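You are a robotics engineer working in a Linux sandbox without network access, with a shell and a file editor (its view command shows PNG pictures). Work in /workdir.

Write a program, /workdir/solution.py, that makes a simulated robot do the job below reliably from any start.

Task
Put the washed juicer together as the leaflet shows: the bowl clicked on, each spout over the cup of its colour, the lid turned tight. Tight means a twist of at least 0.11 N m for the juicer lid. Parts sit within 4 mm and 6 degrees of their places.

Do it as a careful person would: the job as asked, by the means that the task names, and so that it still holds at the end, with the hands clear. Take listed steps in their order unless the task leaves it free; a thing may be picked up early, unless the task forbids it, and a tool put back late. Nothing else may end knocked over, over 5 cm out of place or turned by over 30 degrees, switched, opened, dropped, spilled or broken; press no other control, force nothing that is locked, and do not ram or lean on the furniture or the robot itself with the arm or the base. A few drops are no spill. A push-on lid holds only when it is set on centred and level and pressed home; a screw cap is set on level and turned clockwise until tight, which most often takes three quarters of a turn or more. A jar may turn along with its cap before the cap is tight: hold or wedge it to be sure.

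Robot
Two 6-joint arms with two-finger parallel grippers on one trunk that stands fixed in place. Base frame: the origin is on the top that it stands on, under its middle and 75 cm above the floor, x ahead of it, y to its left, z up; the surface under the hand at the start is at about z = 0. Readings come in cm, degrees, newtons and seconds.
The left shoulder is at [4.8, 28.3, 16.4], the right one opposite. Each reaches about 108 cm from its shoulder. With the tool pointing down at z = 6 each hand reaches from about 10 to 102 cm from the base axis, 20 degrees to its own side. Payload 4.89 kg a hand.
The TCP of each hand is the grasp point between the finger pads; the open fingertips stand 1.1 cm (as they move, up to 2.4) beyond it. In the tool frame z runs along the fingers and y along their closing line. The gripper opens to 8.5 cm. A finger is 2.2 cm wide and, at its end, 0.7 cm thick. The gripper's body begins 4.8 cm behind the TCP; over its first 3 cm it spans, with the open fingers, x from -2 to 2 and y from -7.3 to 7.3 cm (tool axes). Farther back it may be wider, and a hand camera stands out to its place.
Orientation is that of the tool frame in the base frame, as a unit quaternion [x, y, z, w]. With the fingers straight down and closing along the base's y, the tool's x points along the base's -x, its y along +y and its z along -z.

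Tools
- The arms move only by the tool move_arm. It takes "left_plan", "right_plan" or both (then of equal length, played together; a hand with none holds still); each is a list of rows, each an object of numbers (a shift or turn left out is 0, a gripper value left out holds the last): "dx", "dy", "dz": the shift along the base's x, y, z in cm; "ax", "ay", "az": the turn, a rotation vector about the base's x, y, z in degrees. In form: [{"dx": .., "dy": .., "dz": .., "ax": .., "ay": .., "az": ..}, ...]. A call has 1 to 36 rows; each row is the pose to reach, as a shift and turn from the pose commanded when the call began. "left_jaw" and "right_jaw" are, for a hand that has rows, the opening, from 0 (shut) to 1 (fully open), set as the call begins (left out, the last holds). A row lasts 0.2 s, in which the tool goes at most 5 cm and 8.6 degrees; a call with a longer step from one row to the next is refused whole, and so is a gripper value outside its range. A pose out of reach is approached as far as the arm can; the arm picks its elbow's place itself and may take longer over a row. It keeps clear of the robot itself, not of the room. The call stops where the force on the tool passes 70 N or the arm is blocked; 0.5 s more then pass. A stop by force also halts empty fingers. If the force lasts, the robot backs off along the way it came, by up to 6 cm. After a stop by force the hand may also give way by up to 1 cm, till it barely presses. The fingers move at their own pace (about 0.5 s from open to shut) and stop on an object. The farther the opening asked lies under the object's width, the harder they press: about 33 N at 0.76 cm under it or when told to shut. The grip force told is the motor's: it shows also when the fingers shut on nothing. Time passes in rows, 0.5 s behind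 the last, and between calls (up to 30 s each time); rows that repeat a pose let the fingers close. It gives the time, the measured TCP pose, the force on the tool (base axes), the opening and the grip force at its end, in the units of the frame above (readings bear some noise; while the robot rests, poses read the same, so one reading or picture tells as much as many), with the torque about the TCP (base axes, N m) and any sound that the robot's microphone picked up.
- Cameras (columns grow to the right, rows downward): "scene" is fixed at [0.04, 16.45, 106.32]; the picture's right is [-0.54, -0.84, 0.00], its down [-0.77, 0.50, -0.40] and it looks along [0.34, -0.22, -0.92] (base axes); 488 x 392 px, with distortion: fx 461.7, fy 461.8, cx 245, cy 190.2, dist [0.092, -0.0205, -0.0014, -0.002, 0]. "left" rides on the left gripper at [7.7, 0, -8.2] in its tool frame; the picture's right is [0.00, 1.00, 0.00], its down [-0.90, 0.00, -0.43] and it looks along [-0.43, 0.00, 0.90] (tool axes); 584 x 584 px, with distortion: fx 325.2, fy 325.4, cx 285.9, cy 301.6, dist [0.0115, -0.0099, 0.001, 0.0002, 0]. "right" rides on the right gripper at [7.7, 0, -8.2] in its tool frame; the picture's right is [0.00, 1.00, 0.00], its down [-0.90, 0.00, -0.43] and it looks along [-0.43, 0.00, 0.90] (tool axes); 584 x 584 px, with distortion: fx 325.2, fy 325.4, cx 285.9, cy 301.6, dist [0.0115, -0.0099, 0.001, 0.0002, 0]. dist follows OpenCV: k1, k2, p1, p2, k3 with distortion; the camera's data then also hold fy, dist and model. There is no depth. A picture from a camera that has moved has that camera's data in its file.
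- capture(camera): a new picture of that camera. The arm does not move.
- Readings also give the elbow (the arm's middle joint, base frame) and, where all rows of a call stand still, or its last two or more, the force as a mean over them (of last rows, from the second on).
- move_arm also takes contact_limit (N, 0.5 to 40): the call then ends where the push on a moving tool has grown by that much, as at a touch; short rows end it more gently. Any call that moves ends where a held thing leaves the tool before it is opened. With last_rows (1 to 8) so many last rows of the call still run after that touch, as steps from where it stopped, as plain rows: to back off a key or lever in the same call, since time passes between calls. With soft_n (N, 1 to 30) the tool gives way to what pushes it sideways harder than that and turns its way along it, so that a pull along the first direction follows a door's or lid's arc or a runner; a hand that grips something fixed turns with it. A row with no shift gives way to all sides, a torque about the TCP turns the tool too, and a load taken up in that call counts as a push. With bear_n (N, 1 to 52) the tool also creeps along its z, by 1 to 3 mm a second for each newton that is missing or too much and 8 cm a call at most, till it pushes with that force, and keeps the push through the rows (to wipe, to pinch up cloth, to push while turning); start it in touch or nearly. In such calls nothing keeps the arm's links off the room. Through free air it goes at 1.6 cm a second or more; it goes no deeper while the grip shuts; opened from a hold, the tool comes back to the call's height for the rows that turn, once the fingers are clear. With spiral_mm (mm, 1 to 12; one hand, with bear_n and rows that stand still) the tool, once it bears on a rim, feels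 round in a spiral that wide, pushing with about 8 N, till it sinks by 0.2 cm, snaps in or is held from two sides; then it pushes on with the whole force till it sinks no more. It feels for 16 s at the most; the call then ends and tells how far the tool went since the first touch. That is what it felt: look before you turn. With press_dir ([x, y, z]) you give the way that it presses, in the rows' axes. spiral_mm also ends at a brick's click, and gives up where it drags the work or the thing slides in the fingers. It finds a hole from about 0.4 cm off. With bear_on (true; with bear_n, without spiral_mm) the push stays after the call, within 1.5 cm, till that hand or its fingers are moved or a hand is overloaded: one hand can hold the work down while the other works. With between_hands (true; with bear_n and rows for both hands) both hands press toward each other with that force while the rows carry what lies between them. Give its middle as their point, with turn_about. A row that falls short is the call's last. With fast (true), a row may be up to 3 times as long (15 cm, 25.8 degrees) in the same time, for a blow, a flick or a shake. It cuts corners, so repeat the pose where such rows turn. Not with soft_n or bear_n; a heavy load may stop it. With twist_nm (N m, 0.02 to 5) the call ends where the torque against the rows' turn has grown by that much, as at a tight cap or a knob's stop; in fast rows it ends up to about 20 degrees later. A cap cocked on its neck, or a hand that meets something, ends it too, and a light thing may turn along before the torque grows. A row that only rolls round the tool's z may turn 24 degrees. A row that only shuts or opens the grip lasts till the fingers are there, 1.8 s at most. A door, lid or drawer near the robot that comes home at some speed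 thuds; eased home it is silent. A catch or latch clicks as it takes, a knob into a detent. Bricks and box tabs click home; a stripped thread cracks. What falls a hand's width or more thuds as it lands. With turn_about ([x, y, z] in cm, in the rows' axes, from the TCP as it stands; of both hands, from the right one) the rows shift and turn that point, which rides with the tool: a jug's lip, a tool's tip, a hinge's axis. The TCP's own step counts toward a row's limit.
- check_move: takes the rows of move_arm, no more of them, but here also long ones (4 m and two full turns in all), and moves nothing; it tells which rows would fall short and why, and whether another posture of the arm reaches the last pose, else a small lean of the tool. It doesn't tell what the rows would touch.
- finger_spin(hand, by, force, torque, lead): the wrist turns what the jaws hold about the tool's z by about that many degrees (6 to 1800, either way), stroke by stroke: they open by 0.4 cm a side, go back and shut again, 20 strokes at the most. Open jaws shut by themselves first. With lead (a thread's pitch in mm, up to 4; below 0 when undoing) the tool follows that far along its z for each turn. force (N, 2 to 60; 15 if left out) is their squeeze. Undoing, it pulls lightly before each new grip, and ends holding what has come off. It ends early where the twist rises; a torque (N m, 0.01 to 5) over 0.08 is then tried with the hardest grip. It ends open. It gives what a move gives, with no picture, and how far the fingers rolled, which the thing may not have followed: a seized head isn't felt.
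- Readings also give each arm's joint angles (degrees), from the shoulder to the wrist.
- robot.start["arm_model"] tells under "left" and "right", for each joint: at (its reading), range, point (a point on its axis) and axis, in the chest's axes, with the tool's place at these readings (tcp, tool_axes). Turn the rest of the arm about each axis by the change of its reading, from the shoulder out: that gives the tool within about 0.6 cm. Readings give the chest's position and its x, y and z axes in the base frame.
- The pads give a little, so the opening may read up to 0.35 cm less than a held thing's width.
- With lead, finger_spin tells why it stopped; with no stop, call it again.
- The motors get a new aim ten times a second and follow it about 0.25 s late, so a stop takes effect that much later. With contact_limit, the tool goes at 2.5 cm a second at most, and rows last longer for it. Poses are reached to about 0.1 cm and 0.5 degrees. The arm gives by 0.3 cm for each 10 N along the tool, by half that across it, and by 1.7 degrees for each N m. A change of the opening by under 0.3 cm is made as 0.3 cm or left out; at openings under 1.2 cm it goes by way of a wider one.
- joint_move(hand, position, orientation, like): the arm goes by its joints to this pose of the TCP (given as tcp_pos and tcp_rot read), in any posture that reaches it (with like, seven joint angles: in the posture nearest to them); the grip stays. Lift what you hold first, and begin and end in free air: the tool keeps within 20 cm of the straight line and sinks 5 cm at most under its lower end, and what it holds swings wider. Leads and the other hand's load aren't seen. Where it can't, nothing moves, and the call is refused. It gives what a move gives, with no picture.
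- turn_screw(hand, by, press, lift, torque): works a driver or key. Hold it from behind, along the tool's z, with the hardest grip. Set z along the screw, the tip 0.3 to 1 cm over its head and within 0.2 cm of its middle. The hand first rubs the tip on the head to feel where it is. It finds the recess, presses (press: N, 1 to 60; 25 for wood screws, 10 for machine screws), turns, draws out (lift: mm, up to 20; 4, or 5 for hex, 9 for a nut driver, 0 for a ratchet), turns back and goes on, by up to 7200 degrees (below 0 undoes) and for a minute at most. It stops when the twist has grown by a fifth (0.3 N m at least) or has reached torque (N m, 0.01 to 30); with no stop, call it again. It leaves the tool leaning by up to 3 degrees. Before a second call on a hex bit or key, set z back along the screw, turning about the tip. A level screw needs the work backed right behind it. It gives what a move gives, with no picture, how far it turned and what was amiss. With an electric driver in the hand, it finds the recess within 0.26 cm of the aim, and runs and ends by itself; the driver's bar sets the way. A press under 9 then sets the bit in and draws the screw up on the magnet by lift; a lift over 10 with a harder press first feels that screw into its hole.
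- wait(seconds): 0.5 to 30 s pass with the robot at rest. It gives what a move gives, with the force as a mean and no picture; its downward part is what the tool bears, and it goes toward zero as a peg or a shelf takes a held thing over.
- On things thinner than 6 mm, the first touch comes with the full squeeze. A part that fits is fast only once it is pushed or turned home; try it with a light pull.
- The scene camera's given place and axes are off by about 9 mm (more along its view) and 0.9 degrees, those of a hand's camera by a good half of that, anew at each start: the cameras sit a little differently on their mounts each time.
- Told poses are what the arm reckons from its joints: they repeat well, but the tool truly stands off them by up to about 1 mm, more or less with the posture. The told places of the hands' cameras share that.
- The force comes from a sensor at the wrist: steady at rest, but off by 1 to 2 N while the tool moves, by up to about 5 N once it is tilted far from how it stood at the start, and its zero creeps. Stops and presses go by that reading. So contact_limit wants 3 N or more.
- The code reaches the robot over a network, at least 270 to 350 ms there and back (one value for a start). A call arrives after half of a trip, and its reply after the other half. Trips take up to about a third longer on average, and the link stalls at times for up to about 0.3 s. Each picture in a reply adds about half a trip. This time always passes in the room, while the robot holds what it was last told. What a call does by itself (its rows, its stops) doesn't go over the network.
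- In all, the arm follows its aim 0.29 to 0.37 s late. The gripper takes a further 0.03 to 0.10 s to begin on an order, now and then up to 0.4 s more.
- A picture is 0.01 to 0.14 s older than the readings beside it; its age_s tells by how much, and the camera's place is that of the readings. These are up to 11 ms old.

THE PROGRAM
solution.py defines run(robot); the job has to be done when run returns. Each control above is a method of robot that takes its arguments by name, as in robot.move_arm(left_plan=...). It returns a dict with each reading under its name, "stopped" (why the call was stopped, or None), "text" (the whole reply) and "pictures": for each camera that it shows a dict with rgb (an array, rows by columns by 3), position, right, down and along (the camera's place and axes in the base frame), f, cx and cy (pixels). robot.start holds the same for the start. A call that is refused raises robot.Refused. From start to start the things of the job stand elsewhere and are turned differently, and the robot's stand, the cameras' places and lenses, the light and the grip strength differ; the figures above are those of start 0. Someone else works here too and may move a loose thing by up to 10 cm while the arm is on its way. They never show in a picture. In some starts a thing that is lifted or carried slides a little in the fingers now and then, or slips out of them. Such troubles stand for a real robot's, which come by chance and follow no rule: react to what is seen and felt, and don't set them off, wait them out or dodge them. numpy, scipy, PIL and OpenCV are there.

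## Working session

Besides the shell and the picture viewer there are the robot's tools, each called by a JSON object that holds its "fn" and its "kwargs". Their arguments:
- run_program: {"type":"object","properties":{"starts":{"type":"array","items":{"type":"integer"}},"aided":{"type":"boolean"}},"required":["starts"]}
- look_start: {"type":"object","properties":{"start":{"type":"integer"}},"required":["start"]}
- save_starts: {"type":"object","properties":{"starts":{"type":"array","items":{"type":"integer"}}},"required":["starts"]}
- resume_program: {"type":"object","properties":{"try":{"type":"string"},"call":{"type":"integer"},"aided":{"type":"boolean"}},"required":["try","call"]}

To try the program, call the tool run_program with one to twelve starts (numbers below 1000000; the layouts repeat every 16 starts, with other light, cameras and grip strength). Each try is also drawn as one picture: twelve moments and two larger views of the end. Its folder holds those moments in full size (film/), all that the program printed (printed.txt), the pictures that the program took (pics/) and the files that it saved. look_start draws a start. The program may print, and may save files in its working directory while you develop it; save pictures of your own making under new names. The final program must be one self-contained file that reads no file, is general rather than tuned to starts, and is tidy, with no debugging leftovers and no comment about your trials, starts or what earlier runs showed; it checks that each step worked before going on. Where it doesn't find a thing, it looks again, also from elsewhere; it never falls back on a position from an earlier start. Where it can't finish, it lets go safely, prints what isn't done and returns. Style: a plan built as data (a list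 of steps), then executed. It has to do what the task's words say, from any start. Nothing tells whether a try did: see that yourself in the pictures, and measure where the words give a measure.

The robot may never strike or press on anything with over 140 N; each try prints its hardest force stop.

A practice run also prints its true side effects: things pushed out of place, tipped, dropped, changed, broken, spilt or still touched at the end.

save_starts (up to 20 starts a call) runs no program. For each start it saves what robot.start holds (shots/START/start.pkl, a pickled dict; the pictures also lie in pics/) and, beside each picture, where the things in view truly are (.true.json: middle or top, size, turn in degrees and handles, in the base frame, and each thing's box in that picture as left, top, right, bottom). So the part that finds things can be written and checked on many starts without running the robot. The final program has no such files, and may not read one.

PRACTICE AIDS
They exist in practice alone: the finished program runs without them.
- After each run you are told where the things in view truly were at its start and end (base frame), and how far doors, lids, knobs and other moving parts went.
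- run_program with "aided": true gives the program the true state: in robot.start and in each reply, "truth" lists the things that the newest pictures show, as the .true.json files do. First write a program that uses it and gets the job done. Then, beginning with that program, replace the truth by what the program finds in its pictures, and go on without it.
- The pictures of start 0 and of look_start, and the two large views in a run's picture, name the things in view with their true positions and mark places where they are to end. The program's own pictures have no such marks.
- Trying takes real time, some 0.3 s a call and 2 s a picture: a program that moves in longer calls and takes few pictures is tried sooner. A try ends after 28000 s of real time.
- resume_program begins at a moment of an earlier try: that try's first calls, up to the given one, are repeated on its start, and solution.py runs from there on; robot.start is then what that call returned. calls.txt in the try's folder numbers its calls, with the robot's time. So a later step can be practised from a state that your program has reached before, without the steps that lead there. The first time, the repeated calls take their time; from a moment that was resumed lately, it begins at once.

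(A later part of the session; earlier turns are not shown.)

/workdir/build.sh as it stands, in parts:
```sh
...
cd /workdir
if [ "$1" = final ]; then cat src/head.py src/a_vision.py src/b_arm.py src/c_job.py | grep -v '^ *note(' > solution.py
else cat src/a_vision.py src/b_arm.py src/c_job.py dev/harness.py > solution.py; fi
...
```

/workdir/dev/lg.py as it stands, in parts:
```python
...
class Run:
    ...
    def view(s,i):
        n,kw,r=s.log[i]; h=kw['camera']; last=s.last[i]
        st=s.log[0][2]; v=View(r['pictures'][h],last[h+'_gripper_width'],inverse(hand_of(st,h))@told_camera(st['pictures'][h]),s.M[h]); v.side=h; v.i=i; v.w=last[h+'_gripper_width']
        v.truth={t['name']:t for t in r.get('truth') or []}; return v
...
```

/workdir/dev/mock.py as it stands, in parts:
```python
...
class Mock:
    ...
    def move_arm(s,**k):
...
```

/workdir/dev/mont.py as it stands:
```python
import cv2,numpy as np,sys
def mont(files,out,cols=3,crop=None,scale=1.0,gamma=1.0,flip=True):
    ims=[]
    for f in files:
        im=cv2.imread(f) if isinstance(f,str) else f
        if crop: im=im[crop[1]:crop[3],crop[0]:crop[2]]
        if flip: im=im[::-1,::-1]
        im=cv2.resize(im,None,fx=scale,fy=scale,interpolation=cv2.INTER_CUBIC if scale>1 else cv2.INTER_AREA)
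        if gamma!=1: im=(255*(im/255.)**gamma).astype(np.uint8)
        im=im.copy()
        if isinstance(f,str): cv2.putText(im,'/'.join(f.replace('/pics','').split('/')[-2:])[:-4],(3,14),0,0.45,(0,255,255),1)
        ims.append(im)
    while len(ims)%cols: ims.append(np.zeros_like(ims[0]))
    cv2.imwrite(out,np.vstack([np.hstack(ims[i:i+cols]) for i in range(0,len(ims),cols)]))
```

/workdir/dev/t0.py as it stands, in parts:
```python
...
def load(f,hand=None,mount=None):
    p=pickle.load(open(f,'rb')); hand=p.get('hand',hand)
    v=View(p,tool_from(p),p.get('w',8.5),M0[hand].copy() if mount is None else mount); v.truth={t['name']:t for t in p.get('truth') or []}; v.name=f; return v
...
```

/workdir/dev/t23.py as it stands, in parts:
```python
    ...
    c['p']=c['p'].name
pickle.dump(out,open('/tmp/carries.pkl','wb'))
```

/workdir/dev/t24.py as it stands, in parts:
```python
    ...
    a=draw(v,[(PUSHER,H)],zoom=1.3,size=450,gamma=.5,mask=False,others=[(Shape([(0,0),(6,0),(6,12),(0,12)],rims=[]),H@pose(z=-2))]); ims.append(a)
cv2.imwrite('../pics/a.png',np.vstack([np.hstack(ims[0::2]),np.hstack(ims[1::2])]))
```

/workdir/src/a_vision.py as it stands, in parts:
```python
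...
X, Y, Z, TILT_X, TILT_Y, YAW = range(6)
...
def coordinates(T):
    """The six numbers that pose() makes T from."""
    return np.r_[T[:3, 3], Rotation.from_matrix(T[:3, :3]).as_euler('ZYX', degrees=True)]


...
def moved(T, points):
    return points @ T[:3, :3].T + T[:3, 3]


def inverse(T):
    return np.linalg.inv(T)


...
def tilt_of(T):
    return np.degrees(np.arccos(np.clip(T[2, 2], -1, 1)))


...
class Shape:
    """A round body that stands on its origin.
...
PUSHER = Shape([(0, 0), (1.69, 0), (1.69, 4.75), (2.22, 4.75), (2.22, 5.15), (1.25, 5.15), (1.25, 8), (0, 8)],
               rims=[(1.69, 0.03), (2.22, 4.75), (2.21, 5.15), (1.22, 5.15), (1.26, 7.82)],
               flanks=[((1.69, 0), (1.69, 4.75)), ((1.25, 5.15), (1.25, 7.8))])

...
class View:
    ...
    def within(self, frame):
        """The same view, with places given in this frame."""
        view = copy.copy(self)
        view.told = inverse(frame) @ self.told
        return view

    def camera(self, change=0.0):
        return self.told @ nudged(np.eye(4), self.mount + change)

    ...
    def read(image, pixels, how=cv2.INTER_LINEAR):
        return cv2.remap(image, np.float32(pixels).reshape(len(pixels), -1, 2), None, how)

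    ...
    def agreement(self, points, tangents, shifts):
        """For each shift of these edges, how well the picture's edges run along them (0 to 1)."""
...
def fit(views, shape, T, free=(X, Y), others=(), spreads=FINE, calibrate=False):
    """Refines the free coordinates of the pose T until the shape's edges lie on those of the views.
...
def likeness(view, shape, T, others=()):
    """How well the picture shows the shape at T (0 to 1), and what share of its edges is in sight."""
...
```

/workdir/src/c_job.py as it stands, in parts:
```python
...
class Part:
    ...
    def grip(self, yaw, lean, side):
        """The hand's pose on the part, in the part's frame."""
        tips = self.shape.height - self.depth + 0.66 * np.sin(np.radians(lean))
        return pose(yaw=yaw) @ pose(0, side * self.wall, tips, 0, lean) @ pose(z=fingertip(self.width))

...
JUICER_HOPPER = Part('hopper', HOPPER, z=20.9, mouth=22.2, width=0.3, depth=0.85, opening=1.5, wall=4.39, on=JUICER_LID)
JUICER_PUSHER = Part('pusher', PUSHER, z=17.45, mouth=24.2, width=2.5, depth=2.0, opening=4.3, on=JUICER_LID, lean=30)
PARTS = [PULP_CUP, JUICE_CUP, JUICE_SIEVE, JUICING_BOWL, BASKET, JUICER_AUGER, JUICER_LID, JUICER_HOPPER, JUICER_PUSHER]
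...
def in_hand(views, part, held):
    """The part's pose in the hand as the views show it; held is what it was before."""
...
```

```bash
cd /workdir/dev; cat > t27.py <<'E'
from lg import *
C=[c for c in pickle.load(open('/tmp/carries.pkl','rb')) if c['p']=='pusher']
rs=np.arange(0.8,2.5,.02); zs=np.arange(4.0,8.5,.04)
acc={k:np.zeros((len(zs),len(rs))) for k in ('hand','pre')}; cnt={k:np.zeros((len(zs),len(rs))) for k in acc}
LOW=Shape(PUSHER.section,rims=[(1.69,0.03),(2.22,4.75),(2.21,5.15)],flanks=[((1.69,0),(1.69,4.75))])
seen=set()
for c in C:
    if c['d'] in seen: continue
    seen.add(c['d']); r=Run(c['d']); H=inverse(JUICER_PUSHER.grip(*c['g']))
    for kind,i,cen in (('hand',c['v'][0][0],c['v'][0][1]),('pre',c['pre'][0],c['pre'][1])):
        v=r.view(i); v=v.within(v.hand)
        Tt=H.copy(); Tt[:3,3]=cen-H[:3,2]*4.0
        T,f=fit([v],LOW,Tt,(X,Y,Z))
        T2,f=fit([v],PUSHER,H,(X,Z,TILT_Y))
        print(c['d'],kind,c['g'],'true-nom',(Tt[:3,3]-H[:3,3]),'low-true',T[:3,3]-Tt[:3,3],'full-true',T2[:3,3]+4*T2[:3,2]-cen,'%.1f'%coordinates(inverse(H)@T2)[4])
        eye=moved(inverse(T),v.camera()[:3,3]); a0=np.arctan2(eye[1],eye[0]); a=a0+np.radians(np.arange(-70,71,7))
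        for zi,z in enumerate(zs):
            for ri,rr in enumerate(rs):
                P=moved(T,np.c_[rr*np.cos(a),rr*np.sin(a),0*a+z]); Tn=np.c_[-np.sin(a),np.cos(a),0*a]@T[:3,:3].T
                acc[kind][zi,ri]+=v.agreement(P,Tn,np.zeros((1,3)))[0]; cnt[kind][zi,ri]+=1
    if len(seen)>=9: break
import matplotlib; matplotlib.use('Agg'); import matplotlib.pyplot as plt
fig,ax=plt.subplots(1,2,figsize=(10,9))
for a,k in zip(ax,acc): a.imshow(acc[k]/cnt[k],origin='lower',extent=(rs[0],rs[-1],zs[0],zs[-1])); a.plot(*PUSHER.section.T,'r',lw=.5); a.set_xlim(.8,2.5); a.set_ylim(4,8.5)
plt.savefig('../pics/a.png',dpi=90,bbox_inches='tight')
E
python3 t27.py
```

```text
012_start16 hand (0, 0, 0) true-nom [-0.06  0.05  0.22] low-true [ 0.03 -0.06 -0.04] full-true [-0.12 -0.05  0.42] -0.6
012_start16 pre (0, 0, 0) true-nom [-0.1   0.03  0.17] low-true [ 0.09 -0.01  0.03] full-true [ 0.13 -0.03 -0.  ] -0.1
012_start17 hand (0, 0, 0) true-nom [0.15 0.02 0.08] low-true [-0.25 -0.04  0.08] full-true [-0.33 -0.02  0.33] -0.6
012_start17 pre (0, 0, 0) true-nom [0.08 0.08 0.03] low-true [-0.13 -0.08 -0.  ] full-true [-0.07 -0.08 -0.06] 1.3
012_start18 hand (45, 0, 0) true-nom [-0.08  0.02  0.26] low-true [-0.12  0.05  0.06] full-true [ 0.07 -0.02 -0.24] 0.8
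012_start18 pre (45, 0, 0) true-nom [-0.2  -0.06  0.22] low-true [ 0.05  0.12 -0.06] full-true [ 0.16  0.06 -0.24] -0.1
012_start20 hand (0, 0, 0) true-nom [-0.16 -0.09  0.19] low-true [ 0.15  0.13 -0.07] full-true [0.09 0.09 0.2 ] 0.1
012_start20 pre (0, 0, 0) true-nom [-0.07 -0.18  0.14] low-true [0.02 0.14 0.02] full-true [ 0.08  0.18 -0.07] -0.0
012_start21 hand (330, 20, 0) true-nom [-0.03 -0.1  -0.07] low-true [0.08 0.16 0.01] full-true [0.1  0.1  0.04] -0.7
012_start21 pre (330, 20, 0) true-nom [ 0.07 -0.12 -0.05] low-true [-0.03  0.08  0.02] full-true [-0.01  0.12  0.03] -0.3
012_start23 hand (0, 0, 0) true-nom [-0.04 -0.08  0.07] low-true [0.   0.13 0.01] full-true [-0.09  0.08  0.34] -0.5
012_start23 pre (0, 0, 0) true-nom [-0.05 -0.08  0.08] low-true [ 0.01  0.08 -0.05] full-true [-0.03  0.08 -0.02] 4.7
012_start25 hand (0, 0, 0) true-nom [ 0.04 -0.01  0.15] low-true [-0.33  0.06  0.66] full-true [-0.29  0.01  0.54] 0.6
012_start25 pre (0, 0, 0) true-nom [-0.   -0.1   0.15] low-true [-0.11  0.09 -0.03] full-true [-0.04  0.1  -0.1 ] 0.7
012_start26 hand (0, 10, 0) true-nom [-0.16  0.01  0.09] low-true [ 0.05 -0.04  0.04] full-true [ 0.16 -0.01 -0.2 ] -0.3
012_start26 pre (0, 10, 0) true-nom [-0.17  0.05  0.04] low-true [ 0.07 -0.08  0.07] full-true [ 0.11 -0.05  0.01] -0.5
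012_start27 hand (0, 0, 0) true-nom [-0.14 -0.05  0.09] low-true [ 0.16  0.03 -0.09] full-true [0.06 0.05 0.2 ] -0.3
012_start27 pre (0, 0, 0) true-nom [-0.13  0.01  0.09] low-true [ 0.1  -0.01 -0.01] full-true [ 0.16 -0.01 -0.07] -0.5Traceback (most recent call last):
  File "/workdir/dev/t27.py", line 22, in <module>
    import matplotlib; matplotlib.use('Agg'); import matplotlib.pyplot as plt
    ^^^^^^^^^^^^^^^^^
ModuleNotFoundError: No module named 'matplotlib'
```

```bash
cd /workdir/dev; sed -i '/^import matplotlib/,$d; s/^        print(c/        0 and print(c/' t27.py; cat >> t27.py <<'E'
ims=[]
for k in acc:
    m=(acc[k]/cnt[k]); im=cv2.applyColorMap(np.uint8((m.clip(0,1))*255),cv2.COLORMAP_VIRIDIS)
    im=cv2.resize(im,None,fx=4,fy=8,interpolation=cv2.INTER_LINEAR)
    f=lambda r,z:(int((r-rs[0])*200+2),int((z-zs[0])*200+4))
    cv2.polylines(im,[np.array([f(*p) for p in PUSHER.section])],False,(0,0,255),1)
    im=im[::-1].copy()
    for z in np.arange(4.5,8.5,.5): cv2.putText(im,'%.1f'%z,(0,im.shape[0]-f(1,z)[1]),0,.4,(255,255,255))
    ims.append(im)
cv2.imwrite('../pics/a.png',np.hstack(ims))
E
python3 t27.py
```

```text
(no output)
```

View /workdir/pics/a.png

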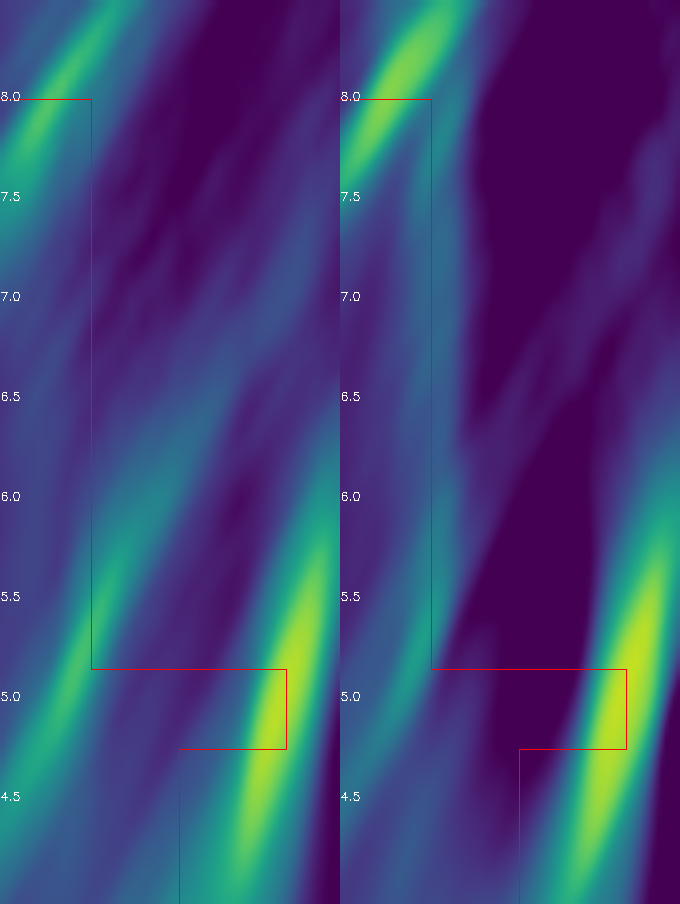

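```bash
cd /workdir; cp -r src src_012; python3 - <<'E'
p='src/a_vision.py'; s=open(p).read()
s=s.replace("""               rims=[(1.69, 0.03), (2.22, 4.75), (2.21, 5.15), (1.22, 5.15), (1.26, 7.82)],
               flanks=[((1.69, 0), (1.69, 4.75)), ((1.25, 5.15), (1.25, 7.8))])""","""               rims=[(1.69, 0.03), (2.22, 4.75), (2.21, 5.15), (1.18, 5.15), (1.05, 8.0)], backs=[(1.27, 7.75)],
               flanks=[((1.69, 0), (1.69, 4.75)), ((1.2, 5.15), (1.27, 7.7))])""")
open(p,'w').write(s)
E
cd dev; cat > t28.py <<'E'
from lg import *
from multiprocessing import Pool
C=[c for c in pickle.load(open('/tmp/carries.pkl','rb')) if c['d'].startswith('012') and (len(sys.argv)<2 or c['p'] in sys.argv[1:])]
P={p.name:p for p in PARTS}
def job(d):
    r=Run(d); out=[]
    for c in C:
        if c['d']!=d or len(c['v'])<2: continue
        p=P[c['p']]; H=inverse(p.grip(*c['g'])); V=[r.view(x[0]) for x in c['v'][:2]]
        mid=np.array([0,0,p.shape.height/2]); true=np.mean([x[1] for x in c['v'][:2]],0)
        try: T=in_hand(V,p,H)
        except Trouble: out.append((c['p'],d,np.full(3,9.),np.zeros(3),0,0,0)); continue
        W=[v.within(v.hand) for v in V]
        out.append((c['p'],d,moved(T,mid)-true,moved(H,mid)-true,tilt_of(inverse(H)@T),c['v'][1][2],np.mean([likeness(v,p.shape,T)[0] for v in W])))
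    return out
with Pool(2) as pool: R=sum(pool.map(job,sorted({c['d'] for c in C})),[])
for n in P:
    L=[x for x in R if x[0]==n]
    if not L: continue
    E=np.array([x[2] for x in L]); N=np.array([x[3] for x in L])
    print(n,len(L),'fit mean',E.mean(0),'sd',E.std(0),'max',abs(E).max(0),'| nominal mean',N.mean(0),'sd',N.std(0),'max',abs(N).max(0),'tilt',np.array([x[4] for x in L]).round(0).max(),max(x[5] for x in L),'score %.2f'%min(x[6] for x in L))
E
time python3 t28.py
```

```text
pulp cup 12 fit mean [-0.01  0.01 -0.03] sd [0.09 0.03 0.05] max [0.21 0.06 0.2 ] | nominal mean [-0.04  0.01  0.08] sd [0.06 0.03 0.06] max [0.16 0.06 0.16] tilt 1.0 1 score 0.62
juice cup 12 fit mean [ 0.01  0.01 -0.03] sd [0.07 0.06 0.05] max [0.12 0.14 0.11] | nominal mean [0.01 0.01 0.07] sd [0.06 0.06 0.06] max [0.16 0.14 0.2 ] tilt 1.0 1 score 0.73
sieve 12 fit mean [-0.01  0.    0.02] sd [0.06 0.02 0.04] max [0.1  0.07 0.13] | nominal mean [-0.02  0.    0.04] sd [0.05 0.02 0.05] max [0.11 0.07 0.12] tilt 1.0 2 score 0.66
bowl 12 fit mean [-0.08  0.03  0.03] sd [0.07 0.1  0.03] max [0.21 0.21 0.08] | nominal mean [-0.02  0.02  0.01] sd [0.07 0.04 0.04] max [0.12 0.07 0.1 ] tilt 1.0 1 score 0.56
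strainer basket 12 fit mean [-0.02  0.06  0.01] sd [0.07 0.08 0.04] max [0.12 0.28 0.09] | nominal mean [-0.03 -0.03  0.06] sd [0.04 0.03 0.15] max [0.09 0.08 0.53] tilt 1.0 1 score 0.69
auger 11 fit mean [ 0.02 -0.01 -0.08] sd [0.11 0.03 0.05] max [0.19 0.07 0.17] | nominal mean [-0.03 -0.01  0.03] sd [0.11 0.03 0.08] max [0.19 0.07 0.13] tilt 1.0 1 score 0.60
lid 11 fit mean [-0.02  0.02  0.05] sd [0.06 0.04 0.07] max [0.13 0.12 0.23] | nominal mean [0.02 0.02 0.06] sd [0.06 0.04 0.03] max [0.13 0.12 0.12] tilt 1.0 1 score 0.65
hopper 11 fit mean [0.   0.02 0.02] sd [0.1  0.09 0.05] max [0.14 0.17 0.1 ] | nominal mean [-0.01  0.16  0.22] sd [0.14 0.05 0.07] max [0.28 0.21 0.33] tilt 4.0 1 score 0.63
pusher 22 fit mean [-0.03  0.02  0.05] sd [0.11 0.05 0.07] max [0.2  0.1  0.16] | nominal mean [ 0.02  0.02 -0.13] sd [0.1  0.05 0.09] max [0.17 0.1  0.41] tilt 1.0 3 score 0.66
real	0m13.177s
user	0m22.431s
sys	0m1.394s
```

```bash
cd /workdir/dev; python3 - <<'E'
from lg import *
C=[c for c in pickle.load(open('/tmp/carries.pkl','rb')) if c['p']=='hopper']
for c in C:
    r=Run(c['d']); i=c['pre'][0]; H=inverse(JUICER_HOPPER.grip(*c['g'])); mid=moved(H,np.array([0,0,1.65]))
    x=r.log[i+1][2]; x0=r.log[i-1][2]; x2=r.log[i+2][2]
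    print(c['d'],c['g'],'pre-nom',c['pre'][1]-mid,'v-pre',[ (v[1]-c['pre'][1]).round(2).tolist() for v in c['v'][:2]],'dF',np.subtract(x['left_force'],x0['left_force']),'w',x['left_gripper_width'],x2['left_gripper_width'],r.last[c['v'][0][0]]['left_gripper_width'],x2['left_grip_force'])
E
```

```text
012_start16 (0, 0, -1) pre-nom [-0.03  0.08 -0.02] v-pre [[-0.0, -0.22, -0.31], [-0.01, -0.18, -0.29]] dF [-0.3 -0.2  1.2] w 0.2 0.15 0.15 36.1
012_start17 (30, 0, -1) pre-nom [ 0.15 -0.06  0.  ] v-pre [[-0.23, -0.04, -0.26], [-0.27, -0.1, -0.24]] dF [0.4 0.  0.7] w 0.28 0.24 0.24 27.2
012_start18 (30, 0, -1) pre-nom [-0.1  -0.04  0.1 ] v-pre [[0.08, -0.1, -0.25], [0.09, -0.08, -0.26]] dF [ 0.5 -0.5  1.8] w 0.34 0.34 0.34 35.1
012_start20 (0, 0, -1) pre-nom [-0.05 -0.08  0.13] v-pre [[-0.01, -0.1, -0.28], [-0.07, -0.12, -0.33]] dF [0.5 0.  1.2] w 0.48 0.44 0.41 29.5
012_start21 (0, 10, -1) pre-nom [-0.09 -0.1   0.06] v-pre [[0.16, -0.1, -0.19], [0.19, -0.11, -0.22]] dF [ 0.1 -0.5  2.3] w 0.43 0.43 0.43 32.9
012_start23 (45, 0, -1) pre-nom [-0.24 -0.14  0.02] v-pre [[0.03, -0.01, -0.25], [0.07, -0.12, -0.29]] dF [ 0.1 -0.2  1.4] w 0.2 0.2 0.2 31.7
012_start25 (45, 0, -1) pre-nom [-0.02 -0.19  0.02] v-pre [[0.07, 0.04, -0.24], [0.12, 0.02, -0.29]] dF [-0.4  0.2  0.7] w 0.32 0.32 0.32 32.0
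012_start26 (0, 20, -1) pre-nom [-0.11  0.01 -0.06] v-pre [[0.43, -0.06, -0.07], [0.36, -0.06, -0.12]] dF [ 0.1 -0.1  1.1] w 0.37 0.37 0.37 28.4
012_start27 (0, 0, -1) pre-nom [-0.15 -0.05 -0.  ] v-pre [[0.02, -0.13, -0.3], [0.05, -0.2, -0.35]] dF [ 0.  -0.1  0.8] w 0.16 0.16 0.16 29.9
012_start29 (0, 0, -1) pre-nom [ 0.15 -0.04  0.06] v-pre [[-0.12, -0.14, -0.35], [-0.16, -0.1, -0.36]] dF [ 0.6 -0.1  1.7] w 0.14 0.14 0.14 31.7
012_start30 (0, 20, -1) pre-nom [ 0.02 -0.01  0.1 ] v-pre [[0.25, -0.14, -0.26], [0.19, -0.17, -0.27]] dF [-0.6 -0.6  2.8] w 0.49 0.43 0.43 35.3
011_start12 (60, 0, -1) pre-nom [-0.11  0.17 -0.01] v-pre [[0.27, -0.19, -0.22], [0.23, -0.29, -0.22]] dF [-0.1  0.   0.9] w 0.31 0.31 0.31 31.0
011_start15 (330, 10, -1) pre-nom [ 0.16 -0.16  0.07] v-pre [[0.05, 0.08, -0.11], [-0.12, -0.04, -0.24]] dF [ 0.2 -0.2  1.2] w 0.43 0.43 0.43 32.6
011_start3 (0, 20, -1) pre-nom [0.05 0.12 0.05] v-pre [[0.04, -0.2, 0.02], [0.09, -0.18, -0.05]] dF [ 0.1 -0.1 -0.2] w 0.4 0.4 0.4 33.0
011_start5 (0, 10, -1) pre-nom [-0.26 -0.04 -0.01] v-pre [[0.36, -0.12, -0.19], [0.39, -0.11, -0.21]] dF [0.1 0.1 0.9] w 0.43 0.43 0.43 33.3
011_start6 (0, 20, -1) pre-nom [-0.14 -0.02  0.02] v-pre [[0.27, -0.07, -0.12], [0.2, -0.05, -0.11]] dF [-0.2  0.2  1.4] w 0.23 0.23 0.23 30.1
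011_start8 (0, 0, -1) pre-nom [ 0.04  0.12 -0.  ] v-pre [[0.03, -0.3, -0.25], [0.05, -0.22, -0.28]] dF [-0.1 -0.3  1. ] w 0.4 0.37 0.37 31.9
```

```bash
cd /workdir; sed -n 186,191p runs/012_start16/calls.txt | cut -c1-200; cat > solution.py <<'E'
def run(robot):
    def do(n=4, az=0, **kw):
        r = robot.move_arm(right_plan=[{'az': az*(i+1)} for i in range(n)], **kw)
        print(kw, r['right_tcp_pos'], r['right_force'], r['right_torque'], r['right_gripper_width'], r['right_grip_force'], r.get('heard'), r['stopped'])
        return r
    do(right_jaw=0)
    for f in (12, 22, 32, 42):
        if 'heard' in do(8, bear_n=f): break
    do(right_jaw=0.78)
    for k in range(3):
        do(right_jaw=4.9/8.5); do(right_jaw=4.4/8.5); do(right_jaw=0); do(right_jaw=0.78)
    for k in range(3):
        do(right_jaw=4.4/8.5); do(right_jaw=0); do(right_jaw=0.78)
    for k in range(3):
        do(right_jaw=0); do(right_jaw=0.78)
E
```

```text
186 355.4 s capture
187 360.7 s move_arm
188 363.0 s move_arm
189 365.0 s move_arm
190 369.6 s move_arm
191 372.7 s move_arm
```

{"fn": "resume_program", "kwargs": {"try": "012_start16", "call": 188, "aided": true}}

```text
start 16: the program ran to its end; ended at 433 s after 33 calls; force stops 0; side effects: none; picture: runs/013_start16/film.png
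truly, at the start (base frame, cm): juicer base middle [33.4, -3.9, 5.5], turned 9.0 degrees; juice cup middle [26.4, -24.6, 3.4], turned 61.0 degrees; pulp cup middle [45.8, -39.1, 3.4], turned -90.0 degrees; juice sieve middle [36.6, -37.6, 1.4], turned -90.0 degrees; hopper middle [30.3, 32.1, 2.1], turned -15.0 degrees; strainer basket middle [24.3, -38.7, 4.1], turned 40.0 degrees; auger middle [32.4, 20.7, 4.1], turned -93.0 degrees; pusher middle [23.4, 22.5, 4.4], turned -93.0 degrees; juicing bowl middle [43.7, 27.6, 4.2], turned -93.0 degrees; juicer lid middle [43.1, -24.8, 4.2], turned -90.0 degrees; juicer leaflet middle [61.8, -29.7, 13.3], turned -90.0 degrees; square bowl middle [54.1, 52.7, 17.1], turned -78.0 degrees; square bowl middle [62.8, 35.2, 2.2], turned -113.0 degrees; teal tray middle [35.2, 28.0, 0.6], turned -93.0 degrees; wire rack middle [59.2, 59.9, 8.6], turned -90.0 degrees; blue tray middle [34.8, -30.6, 0.6], turned -90.0 degrees
truly, at the end (base frame, cm): juicer base middle [33.5, -3.9, 5.5], turned 9.0 degrees; juice cup middle [43.0, -2.4, 3.7], turned 55.0 degrees; pulp cup middle [23.8, -5.6, 3.7], turned -84.0 degrees; juice sieve middle [43.0, -2.4, 6.8], turned -89.0 degrees; hopper middle [30.3, 32.1, 2.1], turned -15.0 degrees; strainer basket middle [33.4, -3.9, 13.1], turned 78.0 degrees; auger middle [33.4, -3.9, 13.1], turned -98.0 degrees; pusher middle [23.4, 22.5, 4.4], turned -93.0 degrees; juicing bowl middle [33.5, -3.9, 11.8], turned 9.0 degrees; juicer lid middle [33.5, -3.9, 18.8], turned -96.0 degrees; square bowl middle [54.1, 52.7, 17.1], turned -78.0 degrees; blue tray middle [34.8, -30.6, 0.6], turned -90.0 degrees; teal tray middle [35.2, 28.0, 0.6], turned -93.0 degrees; wire rack middle [59.2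, 59.9, 8.6], turned -90.0 degrees; juicer leaflet middle [61.8, -29.7, 13.3], turned -90.0 degrees; square bowl middle [63.1, 65.4, 17.1], turned -81.0 degrees
} [33.62, -4.03, 23.34] [-0.3, -0.4, -0.1] [0.06, -0.07, 0.01] 6.6 0.1 None None
{'right_jaw': 0.5764705882352942} [33.62, -4.03, 23.34] [-0.3, -0.2, -0.3] [0.04, -0.07, 0.0] 4.93 0.0 None None
{'right_jaw': 0.5176470588235295} [33.62, -4.03, 23.34] [-0.2, -0.2, -0.1] [0.03, -0.05, 0.01] 4.49 2.8 None None
{'right_jaw': 0} [33.62, -4.03, 23.35] [-0.2, -0.4, 0.1] [0.07, -0.04, 0.04] 4.49 40.1 None None
{'right_jaw': 0.78} [33.62, -4.03, 23.34] [0.2, -0.3, 0.0] [0.05, 0.0, 0.01] 6.6 0.0 None None
{'right_jaw': 0.5764705882352942} [33.62, -4.03, 23.34] [-0.1, -0.3, -0.3] [0.05, -0.05, 0.01] 4.93 0.1 None None
{'right_jaw': 0.5176470588235295} [33.62, -4.03, 23.34] [-0.4, 0.0, -0.3] [0.0, -0.05, 0.02] 4.49 3.3 None None
{'right_jaw': 0} [33.62, -4.03, 23.35] [-0.2, -0.2, 0.4] [0.01, -0.06, 0.01] 4.49 40.2 None None
{'right_jaw': 0.78} [33.62, -4.03, 23.34] [-0.1, -0.1, -0.2] [0.03, -0.06, 0.01] 6.6 0.0 None None
{'right_jaw': 0.5176470588235295} [33.61, -4.03, 23.35] [-0.5, -0.8, 0.5] [0.06, -0.05, 0.01] 4.49 3.0 None None
{'right_jaw': 0} [33.61, -4.03, 23.36] [-0.2, -0.7, 0.5] [0.11, -0.04, 0.01] 4.49 40.4 None None
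{'right_jaw': 0.78} [33.61, -4.03, 23.36] [-0.2, -0.4, -0.3] [0.06, -0.06, 0.0] 6.6 0.1 None None
{'right_jaw': 0.5176470588235295} [33.6, -4.04, 23.38] [0.0, 0.0, 0.0] [0.0, 0.01, 0.0] 4.49 3.0 None stopped in row 4 (right hand): the held thing left the tool; the commanded pose is now the measured one
{'right_jaw': 0} [33.6, -4.04, 23.39] [0.2, -0.1, 0.1] [0.03, 0.02, 0.0] 4.49 40.0 None None
{'right_jaw': 0.78} [33.6, -4.04, 23.39] [0.0, 0.1, -0.2] [-0.01, -0.03, 0.0] 6.6 0.1 None None
{'right_jaw': 0.5176470588235295} [33.6, -4.04, 23.39] [-0.6, -0.6, 0.0] [0.03, -0.03, 0.0] 4.49 3.7 None None
{'right_jaw': 0} [33.6, -4.04, 23.41] [0.1, -0.5, 0.2] [0.07, 0.01, 0.01] 4.49 39.3 None None
{'right_jaw': 0.78} [33.6, -4.04, 23.4] [0.1, -0.4, -0.1] [0.06, 0.0, 0.0] 6.6 0.1 None None
{'right_jaw': 0} [33.57, -4.06, 23.44] [-0.7, -0.8, 2.3] [0.0, -0.02, 0.0] 4.49 42.5 None None
{'right_jaw': 0.78} [33.57, -4.06, 23.34] [0.1, -0.4, 0.4] [0.05, -0.01, 0.01] 6.6 0.0 None None
{'right_jaw': 0} [33.56, -4.07, 23.36] [0.1, -0.8, 0.3] [0.09, 0.01, -0.03] 4.49 43.1 None None
{'right_jaw': 0.78} [33.56, -4.07, 23.35] [0.1, -0.6, 0.1] [0.09, -0.01, 0.0] 6.6 0.1 None None
{'right_jaw': 0} [33.57, -4.05, 23.39] [-0.8, -1.5, 0.1] [-0.03, 0.01, 0.0] 4.49 42.3 None None
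{'right_jaw': 0.78} [33.57, -4.05, 23.39] [-0.2, -0.1, -0.1] [0.0, -0.04, 0.0] 6.6 0.1 None None
```

```bash
cd /workdir; head -8 runs/013_start16/printed.txt
```

```text
{'right_jaw': 0} [33.58, -4.04, 23.4] [-1.4, -1.9, -0.1] [-0.14, 0.05, 0.0] 4.49 43.0 pop None
{'bear_n': 12} [33.59, -4.02, 23.4] [-3.7, -4.4, 12.8] [-0.26, 0.17, 0.01] 4.49 43.3 None None
{'bear_n': 22} [33.58, -4.03, 23.39] [-4.7, -4.7, 22.0] [-0.2, 0.22, 0.02] 4.49 43.2 None None
{'bear_n': 32} [33.59, -4.02, 23.35] [-6.4, -6.6, 33.7] [-0.1, 0.24, 0.05] 4.49 43.0 None None
{'bear_n': 42} [33.62, -4.02, 23.33] [-7.3, -7.1, 41.4] [-0.23, 0.45, 0.05] 4.49 43.1 None None
{'right_jaw': 0.78} [33.62, -4.03, 23.33] [-0.1, -0.5, -0.3] [0.08, -0.04, 0.02] 6.6 0.1 None None
{'right_jaw': 0.5764705882352942} [33.62, -4.03, 23.33] [-0.1, -0.1, 0.0] [0.04, -0.05, 0.02] 4.93 0.0 None None
{'right_jaw': 0.5176470588235295} [33.62, -4.03, 23.33] [-0.2, -0.3, -0.3] [0.04, -0.03, 0.01] 4.49 3.1 None None
```

```bash
cd /workdir; n=$(grep -n 'lowered lid' runs/012_start16/trace.txt | tail -1 | cut -d: -f1); sed -n "$((n+14)),$((n+26))p" runs/012_start16/trace.txt | cut -c1-170; cd dev; python3 - <<'E'
from lg import *
for d in ('012_start16','012_start18'):
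  r=Run(d); last=None
  for i,(n,kw,x) in enumerate(r.log):
    if isinstance(x,dict):
        if 'heard' in x: print(i,x['heard'])
        if n=='capture' and i>110:
            t=[t for t in x.get('truth') or [] if t['name']=='juicing bowl']
            if t:
                s=str((t[0]['centre'],t[0]['foot_top_z'],t[0]['yaw'],t[0]['tilt']))
                if s!=last: print(i,s)
                last=s
print(t[0])
E
```

```text
194 t=379.2 r p=[33.58, -3.83, 23.14] yaw=-56.1 F=[-3.7, 2.5, 11.9] T=[-0.05, 0.06, 0.17] w=4.49 {'bear_n': 12} 
   # twist 0.16
195 t=381.0 r p=[33.59, -3.81, 23.13] yaw=-60.4 F=[-4.1, 1.7, 9.3] T=[-0.02, 0.0, 0.15] w=4.49 {'bear_n': 12} 
   # twist 0.14
196 t=382.7 r p=[33.58, -3.84, 23.11] yaw=-63.8 F=[-4.0, 1.7, 11.9] T=[-0.12, 0.03, 0.55] w=4.49 {'bear_n': 12} 
   # twist 0.54
197 t=385.2 r p=[33.58, -3.83, 23.12] yaw=-63.8 F=[-0.2, 0.0, -0.1] T=[0.0, -0.07, 0.04] w=6.6 {'right_jaw': 0.78} 
198 t=387.0 r p=[35.27, -7.74, 27.54] yaw=-64.7 F=[-0.1, 0.0, 0.3] T=[0.0, -0.02, 0.01] w=6.6 {} 
199 capture 
   # reconsider 0.7 0.7 [ 0.   -0.01  0.08  0.   -0.   -0.17]
   # check lid 0.7 [ 0.12 -0.03 14.7   0.    0.    0.  ]
200 t=391.2 r p=[32.98, -40.97, 36.01] yaw=-0.0 F=[0.1, 0.0, 0.1] T=[-0.01, 0.0, 0.01] w=6.6 {} 
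201 check_move every row is in reach
112 ([33.5, -3.9, 15.9], [12.1, 19.7], 9.0, 0)
118 ([33.5, -4.0, 11.9], [8.1, 15.6], 9.0, 0)
121 snap
123 ([33.5, -3.9, 11.8], [8.0, 15.5], 9.0, 0)
189 pop
199 ([33.6, -3.9, 11.8], [8.0, 15.5], 10.0, 0)
112 ([25.3, 4.0, 15.9], [12.1, 19.8], -34.0, 1)
118 ([25.2, 4.1, 11.9], [8.1, 15.6], -35.0, 0)
121 snap
123 ([25.2, 4.1, 11.8], [8.0, 15.5], -35.0, 0)
{'name': 'juicing bowl', 'centre': [25.2, 4.1, 11.8], 'size': [17.6, 11.2, 7.5], 'yaw': -35.0, 'tilt': 0, 'foot_top_z': [8.0, 15.5]}
```

```bash
cd /workdir; cat > solution.py <<'E'
def run(robot):
    def do(n=4, az=0, dz=0, **kw):
        r = robot.move_arm(right_plan=[{'az': az*(i+1), 'dz': dz*(i+1)} for i in range(n)], **kw)
        print(az*n, dz*n, kw, r['right_tcp_pos'], r['right_force'], r['right_torque'], r['right_gripper_width'], r.get('heard'), r['stopped'])
        return r
    do(az=0.4)
    for k in range(7):
        do(dz=0.05, contact_limit=12)
    do(8, dz=-0.15, contact_limit=4)
    for f in (12, 22, 32, 42):
        if 'heard' in do(8, bear_n=f): break
    do(dz=0.3, contact_limit=12)
    do(right_jaw=0.78)
E
```

```text
(no output)
```

{"fn": "resume_program", "kwargs": {"try": "012_start16", "call": 196, "aided": true}}

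```text
start 16: the program ran to its end; ended at 417 s after 15 calls; force stops 0; side effects: none; picture: runs/014_start16/film.png
truly, at the start (base frame, cm): juicer base middle [33.4, -3.9, 5.5], turned 9.0 degrees; juice cup middle [26.4, -24.6, 3.4], turned 61.0 degrees; pulp cup middle [45.8, -39.1, 3.4], turned -90.0 degrees; juice sieve middle [36.6, -37.6, 1.4], turned -90.0 degrees; hopper middle [30.3, 32.1, 2.1], turned -15.0 degrees; strainer basket middle [24.3, -38.7, 4.1], turned 40.0 degrees; auger middle [32.4, 20.7, 4.1], turned -93.0 degrees; pusher middle [23.4, 22.5, 4.4], turned -93.0 degrees; juicing bowl middle [43.7, 27.6, 4.2], turned -93.0 degrees; juicer lid middle [43.1, -24.8, 4.2], turned -90.0 degrees; juicer leaflet middle [61.8, -29.7, 13.3], turned -90.0 degrees; square bowl middle [54.1, 52.7, 17.1], turned -78.0 degrees; square bowl middle [62.8, 35.2, 2.2], turned -113.0 degrees; teal tray middle [35.2, 28.0, 0.6], turned -93.0 degrees; wire rack middle [59.2, 59.9, 8.6], turned -90.0 degrees; blue tray middle [34.8, -30.6, 0.6], turned -90.0 degrees
truly, at the end (base frame, cm): juicer base middle [33.5, -3.9, 5.5], turned 9.0 degrees; juice cup middle [43.1, -2.4, 3.7], turned 55.0 degrees; pulp cup middle [23.8, -5.6, 3.7], turned -84.0 degrees; juice sieve middle [43.0, -2.4, 6.8], turned -89.0 degrees; hopper middle [30.3, 32.1, 2.1], turned -15.0 degrees; strainer basket middle [33.5, -4.0, 13.1], turned 80.0 degrees; auger middle [33.5, -4.0, 13.1], turned -97.0 degrees; pusher middle [23.4, 22.5, 4.4], turned -93.0 degrees; juicing bowl middle [33.6, -3.9, 11.8], turned 10.0 degrees; juicer lid middle [33.6, -4.0, 18.5], turned 85.0 degrees; square bowl middle [54.1, 52.7, 17.1], turned -78.0 degrees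; blue tray middle [34.8, -30.6, 0.6], turned -90.0 degrees; square bowl middle [53.6, 65.7, 17.2], turned -96.0 degrees; teal tray middle [35.2, 28.0, 0.6], turned -93.0 degrees; wire rack middle [59.2, 59.9, 8.6], turned -90.0 degrees; juicer leaflet middle [61.8, -29.7, 13.3], turned -90.0 degrees
1.6 0 {} [33.55, -3.79, 23.11] [-4.1, -0.6, 12.4] [-0.15, 0.08, -0.08] 4.49 None None
0 0.2 {'contact_limit': 12} [33.58, -3.87, 23.12] [-2.8, 1.8, 6.9] [-0.09, 0.1, -0.01] 4.49 None None
0 0.2 {'contact_limit': 12} [33.57, -3.83, 23.11] [-2.0, 0.3, 4.5] [-0.1, 0.05, 0.01] 4.49 None None
0 0.2 {'contact_limit': 12} [33.56, -3.87, 23.25] [-1.8, 0.2, 0.2] [0.09, -0.08, 0.01] 4.49 None None
0 0.2 {'contact_limit': 12} [33.6, -3.89, 23.31] [-0.4, 0.2, -2.3] [0.11, 0.1, 0.0] 4.49 None None
0 0.2 {'contact_limit': 12} [33.58, -3.9, 23.55] [-0.1, 0.2, -1.5] [-0.02, -0.05, 0.02] 4.49 None None
0 0.2 {'contact_limit': 12} [33.57, -3.9, 23.75] [0.3, 0.6, -4.6] [-0.09, 0.0, 0.01] 4.49 None None
0 0.2 {'contact_limit': 12} [33.58, -3.9, 23.97] [0.2, 0.4, -4.7] [-0.06, 0.01, 0.01] 4.49 None None
0 -1.2 {'contact_limit': 4} [33.57, -3.87, 23.27] [-0.9, 0.4, 0.6] [-0.11, 0.0, 0.02] 4.49 None stopped in row 8 (right hand): the force on the tool changed by as much as was asked; the commanded pose now lies on the row's line, as far along as the tool got
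0 0 {'bear_n': 12} [33.6, -3.88, 23.12] [-3.6, 1.5, 12.4] [-0.06, 0.12, 0.0] 4.49 None None
0 0 {'bear_n': 22} [33.55, -3.83, 23.1] [-6.3, 1.3, 21.7] [-0.09, 0.1, -0.03] 4.49 None None
0 0 {'bear_n': 32} [33.5, -3.8, 23.08] [-8.4, 0.5, 31.5] [-0.11, 0.11, -0.01] 4.49 None None
0 0 {'bear_n': 42} [33.52, -3.8, 23.03] [-11.2, 0.0, 42.0] [-0.13, 0.21, -0.02] 4.49 None None
0 1.2 {'contact_limit': 12} [33.52, -3.81, 23.03] [-4.5, 2.0, 15.0] [0.04, 0.0, -0.01] 4.49 None None
0 0 {'right_jaw': 0.78} [33.53, -3.79, 22.94] [0.1, 0.2, 0.4] [-0.03, -0.04, 0.03] 6.6 None None
```

```bash
cd /workdir; cat > solution.py <<'E'
def run(robot):
    def do(n=4, az=0, dz=0, dx=0, dy=0, **kw):
        r = robot.move_arm(right_plan=[{'az': az*(i+1), 'dz': dz*(i+1), 'dx': dx*(i+1), 'dy': dy*(i+1)} for i in range(n)], **kw)
        print(az*n, round(dz*n,2), kw, r['right_tcp_pos'], r['right_force'], r['right_torque'][2], r['right_gripper_width'], r.get('heard'), (r['stopped'] or '')[:20])
        return r
    do(az=0.4)
    do(10, dz=0.25, contact_limit=30)
    do(12, dz=-0.2, contact_limit=4)
    for f in (12, 22, 32, 42, 52):
        r = do(8, bear_n=f)
        for k in range(2):
            if 'heard' in r: break
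            r = do(8, dx=r['right_force'][0]*.02/8, dy=r['right_force'][1]*.02/8, bear_n=f)
        if 'heard' in r: break
    do(right_jaw=0.78)
E
```

```text
(no output)
```

{"fn": "resume_program", "kwargs": {"try": "012_start16", "call": 196, "aided": true}}

```text
start 16: the program ran to its end; ended at 433 s after 19 calls; force stops 0; side effects: none; picture: runs/015_start16/film.png
truly, at the start (base frame, cm): juicer base middle [33.4, -3.9, 5.5], turned 9.0 degrees; juice cup middle [26.4, -24.6, 3.4], turned 61.0 degrees; pulp cup middle [45.8, -39.1, 3.4], turned -90.0 degrees; juice sieve middle [36.6, -37.6, 1.4], turned -90.0 degrees; hopper middle [30.3, 32.1, 2.1], turned -15.0 degrees; strainer basket middle [24.3, -38.7, 4.1], turned 40.0 degrees; auger middle [32.4, 20.7, 4.1], turned -93.0 degrees; pusher middle [23.4, 22.5, 4.4], turned -93.0 degrees; juicing bowl middle [43.7, 27.6, 4.2], turned -93.0 degrees; juicer lid middle [43.1, -24.8, 4.2], turned -90.0 degrees; juicer leaflet middle [61.8, -29.7, 13.3], turned -90.0 degrees; square bowl middle [54.1, 52.7, 17.1], turned -78.0 degrees; square bowl middle [62.8, 35.2, 2.2], turned -113.0 degrees; teal tray middle [35.2, 28.0, 0.6], turned -93.0 degrees; wire rack middle [59.2, 59.9, 8.6], turned -90.0 degrees; blue tray middle [34.8, -30.6, 0.6], turned -90.0 degrees
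truly, at the end (base frame, cm): juicer base middle [33.5, -3.9, 5.5], turned 9.0 degrees; juice cup middle [43.1, -2.4, 3.7], turned 55.0 degrees; pulp cup middle [23.8, -5.6, 3.7], turned -84.0 degrees; juice sieve middle [43.0, -2.4, 6.8], turned -89.0 degrees; hopper middle [30.3, 32.1, 2.1], turned -15.0 degrees; strainer basket middle [33.5, -4.0, 13.1], turned 80.0 degrees; auger middle [33.5, -4.0, 13.1], turned -97.0 degrees; pusher middle [23.4, 22.5, 4.4], turned -93.0 degrees; juicing bowl middle [33.5, -3.9, 11.8], turned 10.0 degrees; juicer lid middle [33.5, -3.9, 18.5], turned 85.0 degrees; square bowl middle [54.1, 52.7, 17.1], turned -78.0 degrees; blue tray middle [34.8, -30.6, 0.6], turned -90.0 degrees; square bowl middle [53.6, 65.7, 17.2], turned -96.0 degrees; teal tray middle [35.2, 28.0, 0.6], turned -93.0 degrees; wire rack middle [59.2, 59.9, 8.6], turned -90.0 degrees; juicer leaflet middle [61.8, -29.7, 13.3], turned -90.0 degrees
1.6 0 {} [33.55, -3.79, 23.11] [-4.1, -0.6, 12.4] -0.08 4.49 None 
0 2.5 {'contact_limit': 30} [33.57, -3.95, 25.1] [-0.1, -0.1, -5.1] -0.01 4.49 None 
0 -2.4 {'contact_limit': 4} [33.59, -3.88, 23.27] [-0.5, 0.3, -2.8] 0.02 4.49 None stopped in row 12 (r
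0 0 {'bear_n': 12} [33.55, -3.81, 23.22] [-3.5, 1.3, 6.6] 0.02 4.49 None 
0 0 {'bear_n': 12} [33.5, -3.84, 23.22] [-2.9, 2.3, 7.2] 0.0 4.49 None 
0 0 {'bear_n': 12} [33.44, -3.8, 23.21] [-1.6, 0.0, 8.8] -0.01 4.49 None 
0 0 {'bear_n': 22} [33.53, -3.81, 23.16] [-2.2, -0.9, 16.8] -0.01 4.49 None 
0 0 {'bear_n': 22} [33.53, -3.79, 23.14] [-1.7, -0.8, 18.0] 0.01 4.49 None 
0 0 {'bear_n': 22} [33.53, -3.79, 23.14] [-1.4, -0.8, 18.1] 0.02 4.49 None 
0 0 {'bear_n': 32} [33.44, -3.78, 23.07] [-3.1, -2.4, 25.2] 0.02 4.49 None 
0 0 {'bear_n': 32} [33.44, -3.79, 23.07] [-1.9, 0.6, 27.2] 0.02 4.49 None 
0 0 {'bear_n': 32} [33.44, -3.79, 23.07] [-1.9, 0.4, 27.6] 0.01 4.49 None 
0 0 {'bear_n': 42} [33.45, -3.79, 23.03] [-3.6, -0.7, 37.3] 0.05 4.49 None 
0 0 {'bear_n': 42} [33.44, -3.78, 23.03] [-0.9, -2.3, 37.2] 0.07 4.49 None 
0 0 {'bear_n': 42} [33.44, -3.79, 23.03] [1.1, 1.2, 36.4] 0.06 4.49 None 
0 0 {'bear_n': 52} [33.44, -3.79, 23.02] [-0.2, 0.0, 46.3] 0.04 4.49 None 
0 0 {'bear_n': 52} [33.44, -3.79, 23.02] [-0.5, -0.3, 48.5] 0.06 4.49 None 
0 0 {'bear_n': 52} [33.44, -3.79, 23.02] [-0.2, 0.5, 46.6] 0.06 4.49 None 
0 0 {'right_jaw': 0.78} [33.44, -3.79, 23.02] [0.1, -0.4, -0.5] 0.0 6.6 None
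```

```bash
cd /workdir; cat > solution.py <<'E'
def run(robot):
    def do(n=4, az=0, dz=0, dx=0, dy=0, **kw):
        r = robot.move_arm(right_plan=[{'az': az*(i+1), 'dz': dz*(i+1), 'dx': dx*(i+1), 'dy': dy*(i+1)} for i in range(n)], **kw)
        return r
    for k in range(5):
        out = []
        for j in (4.9, 4.4, 0, 6.6):
            r = do(right_jaw=j/8.5); out.append((r['right_force'][:2], r.get('heard')))
        print(k, out[1:3], [o[1] for o in out])
        do(dx=-0.02, dy=-0.01)
E
```

```text
(no output)
```

{"fn": "resume_program", "kwargs": {"try": "012_start16", "call": 188, "aided": true}}

```text
start 16: the program ran to its end; ended at 413 s after 25 calls; force stops 0; side effects: none; picture: runs/016_start16/film.png
truly, at the start (base frame, cm): juicer base middle [33.4, -3.9, 5.5], turned 9.0 degrees; juice cup middle [26.4, -24.6, 3.4], turned 61.0 degrees; pulp cup middle [45.8, -39.1, 3.4], turned -90.0 degrees; juice sieve middle [36.6, -37.6, 1.4], turned -90.0 degrees; hopper middle [30.3, 32.1, 2.1], turned -15.0 degrees; strainer basket middle [24.3, -38.7, 4.1], turned 40.0 degrees; auger middle [32.4, 20.7, 4.1], turned -93.0 degrees; pusher middle [23.4, 22.5, 4.4], turned -93.0 degrees; juicing bowl middle [43.7, 27.6, 4.2], turned -93.0 degrees; juicer lid middle [43.1, -24.8, 4.2], turned -90.0 degrees; juicer leaflet middle [61.8, -29.7, 13.3], turned -90.0 degrees; square bowl middle [54.1, 52.7, 17.1], turned -78.0 degrees; square bowl middle [62.8, 35.2, 2.2], turned -113.0 degrees; teal tray middle [35.2, 28.0, 0.6], turned -93.0 degrees; wire rack middle [59.2, 59.9, 8.6], turned -90.0 degrees; blue tray middle [34.8, -30.6, 0.6], turned -90.0 degrees
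truly, at the end (base frame, cm): juicer base middle [33.4, -3.9, 5.5], turned 9.0 degrees; juice cup middle [43.0, -2.4, 3.7], turned 55.0 degrees; pulp cup middle [23.8, -5.6, 3.7], turned -84.0 degrees; juice sieve middle [43.0, -2.4, 6.8], turned -89.0 degrees; hopper middle [30.3, 32.1, 2.1], turned -15.0 degrees; strainer basket middle [33.4, -4.0, 13.1], turned 78.0 degrees; auger middle [33.3, -4.0, 13.1], turned -98.0 degrees; pusher middle [23.4, 22.5, 4.4], turned -93.0 degrees; juicing bowl middle [33.5, -3.9, 11.8], turned 9.0 degrees; juicer lid middle [33.4, -3.9, 18.8], turned -96.0 degrees; square bowl middle [54.1, 52.7, 17.1], turned -78.0 degrees; blue tray middle [34.8, -30.6, 0.6], turned -90.0 degrees; square bowl middle [53.6, 65.7, 17.2], turned -96.0 degrees; teal tray middle [35.2, 28.0, 0.6], turned -93.0 degrees; wire rack middle [59.2, 59.9, 8.6], turned -90.0 degrees; juicer leaflet middle [61.8, -29.7, 13.3], turned -90.0 degrees
0 [([-3.3, -1.8], None), ([-1.7, -3.3], None)] [None, None, None, None]
1 [([-0.4, -0.2], None), ([0.1, 0.1], None)] [None, None, None, None]
2 [([2.0, 1.2], None), ([2.4, 3.7], None)] [None, None, None, None]
3 [([2.2, 1.6], None), ([5.0, 1.9], None)] [None, None, None, None]
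4 [([2.2, 0.6], 'pop'), ([2.2, 0.8], None)] [None, 'pop', None, None]
```

```bash
cd /workdir; cat > solution.py <<'E'
import numpy as np
def run(robot):
    def do(n=4, az=0, dz=0, dx=0, dy=0, **kw):
        r = robot.move_arm(right_plan=[{'az': az*(i+1), 'dz': dz*(i+1), 'dx': dx*(i+1), 'dy': dy*(i+1)} for i in range(n)], **kw)
        return r
    def show(r): print(r['right_tcp_pos'], r['right_force'], r['right_torque'], r.get('heard'), (r['stopped'] or '')[:30])
    do(dx=-0.02, dy=-0.01)
    for j in (4.9, 4.4, 0): r = do(right_jaw=j/8.5)
    show(r)
    try:
        for k in range(2):
            r = do(5, az=-6, bear_n=6, soft_n=2, twist_nm=0.06); show(r); print(r['right_tcp_rot'])
    except robot.Refused as e: print(e)
    for k in range(14):
        r = do(dx=0.012, dy=0.012); show(r)
        if 'heard' in r: break
    do(right_jaw=.78)
E
```

```text
(no output)
```

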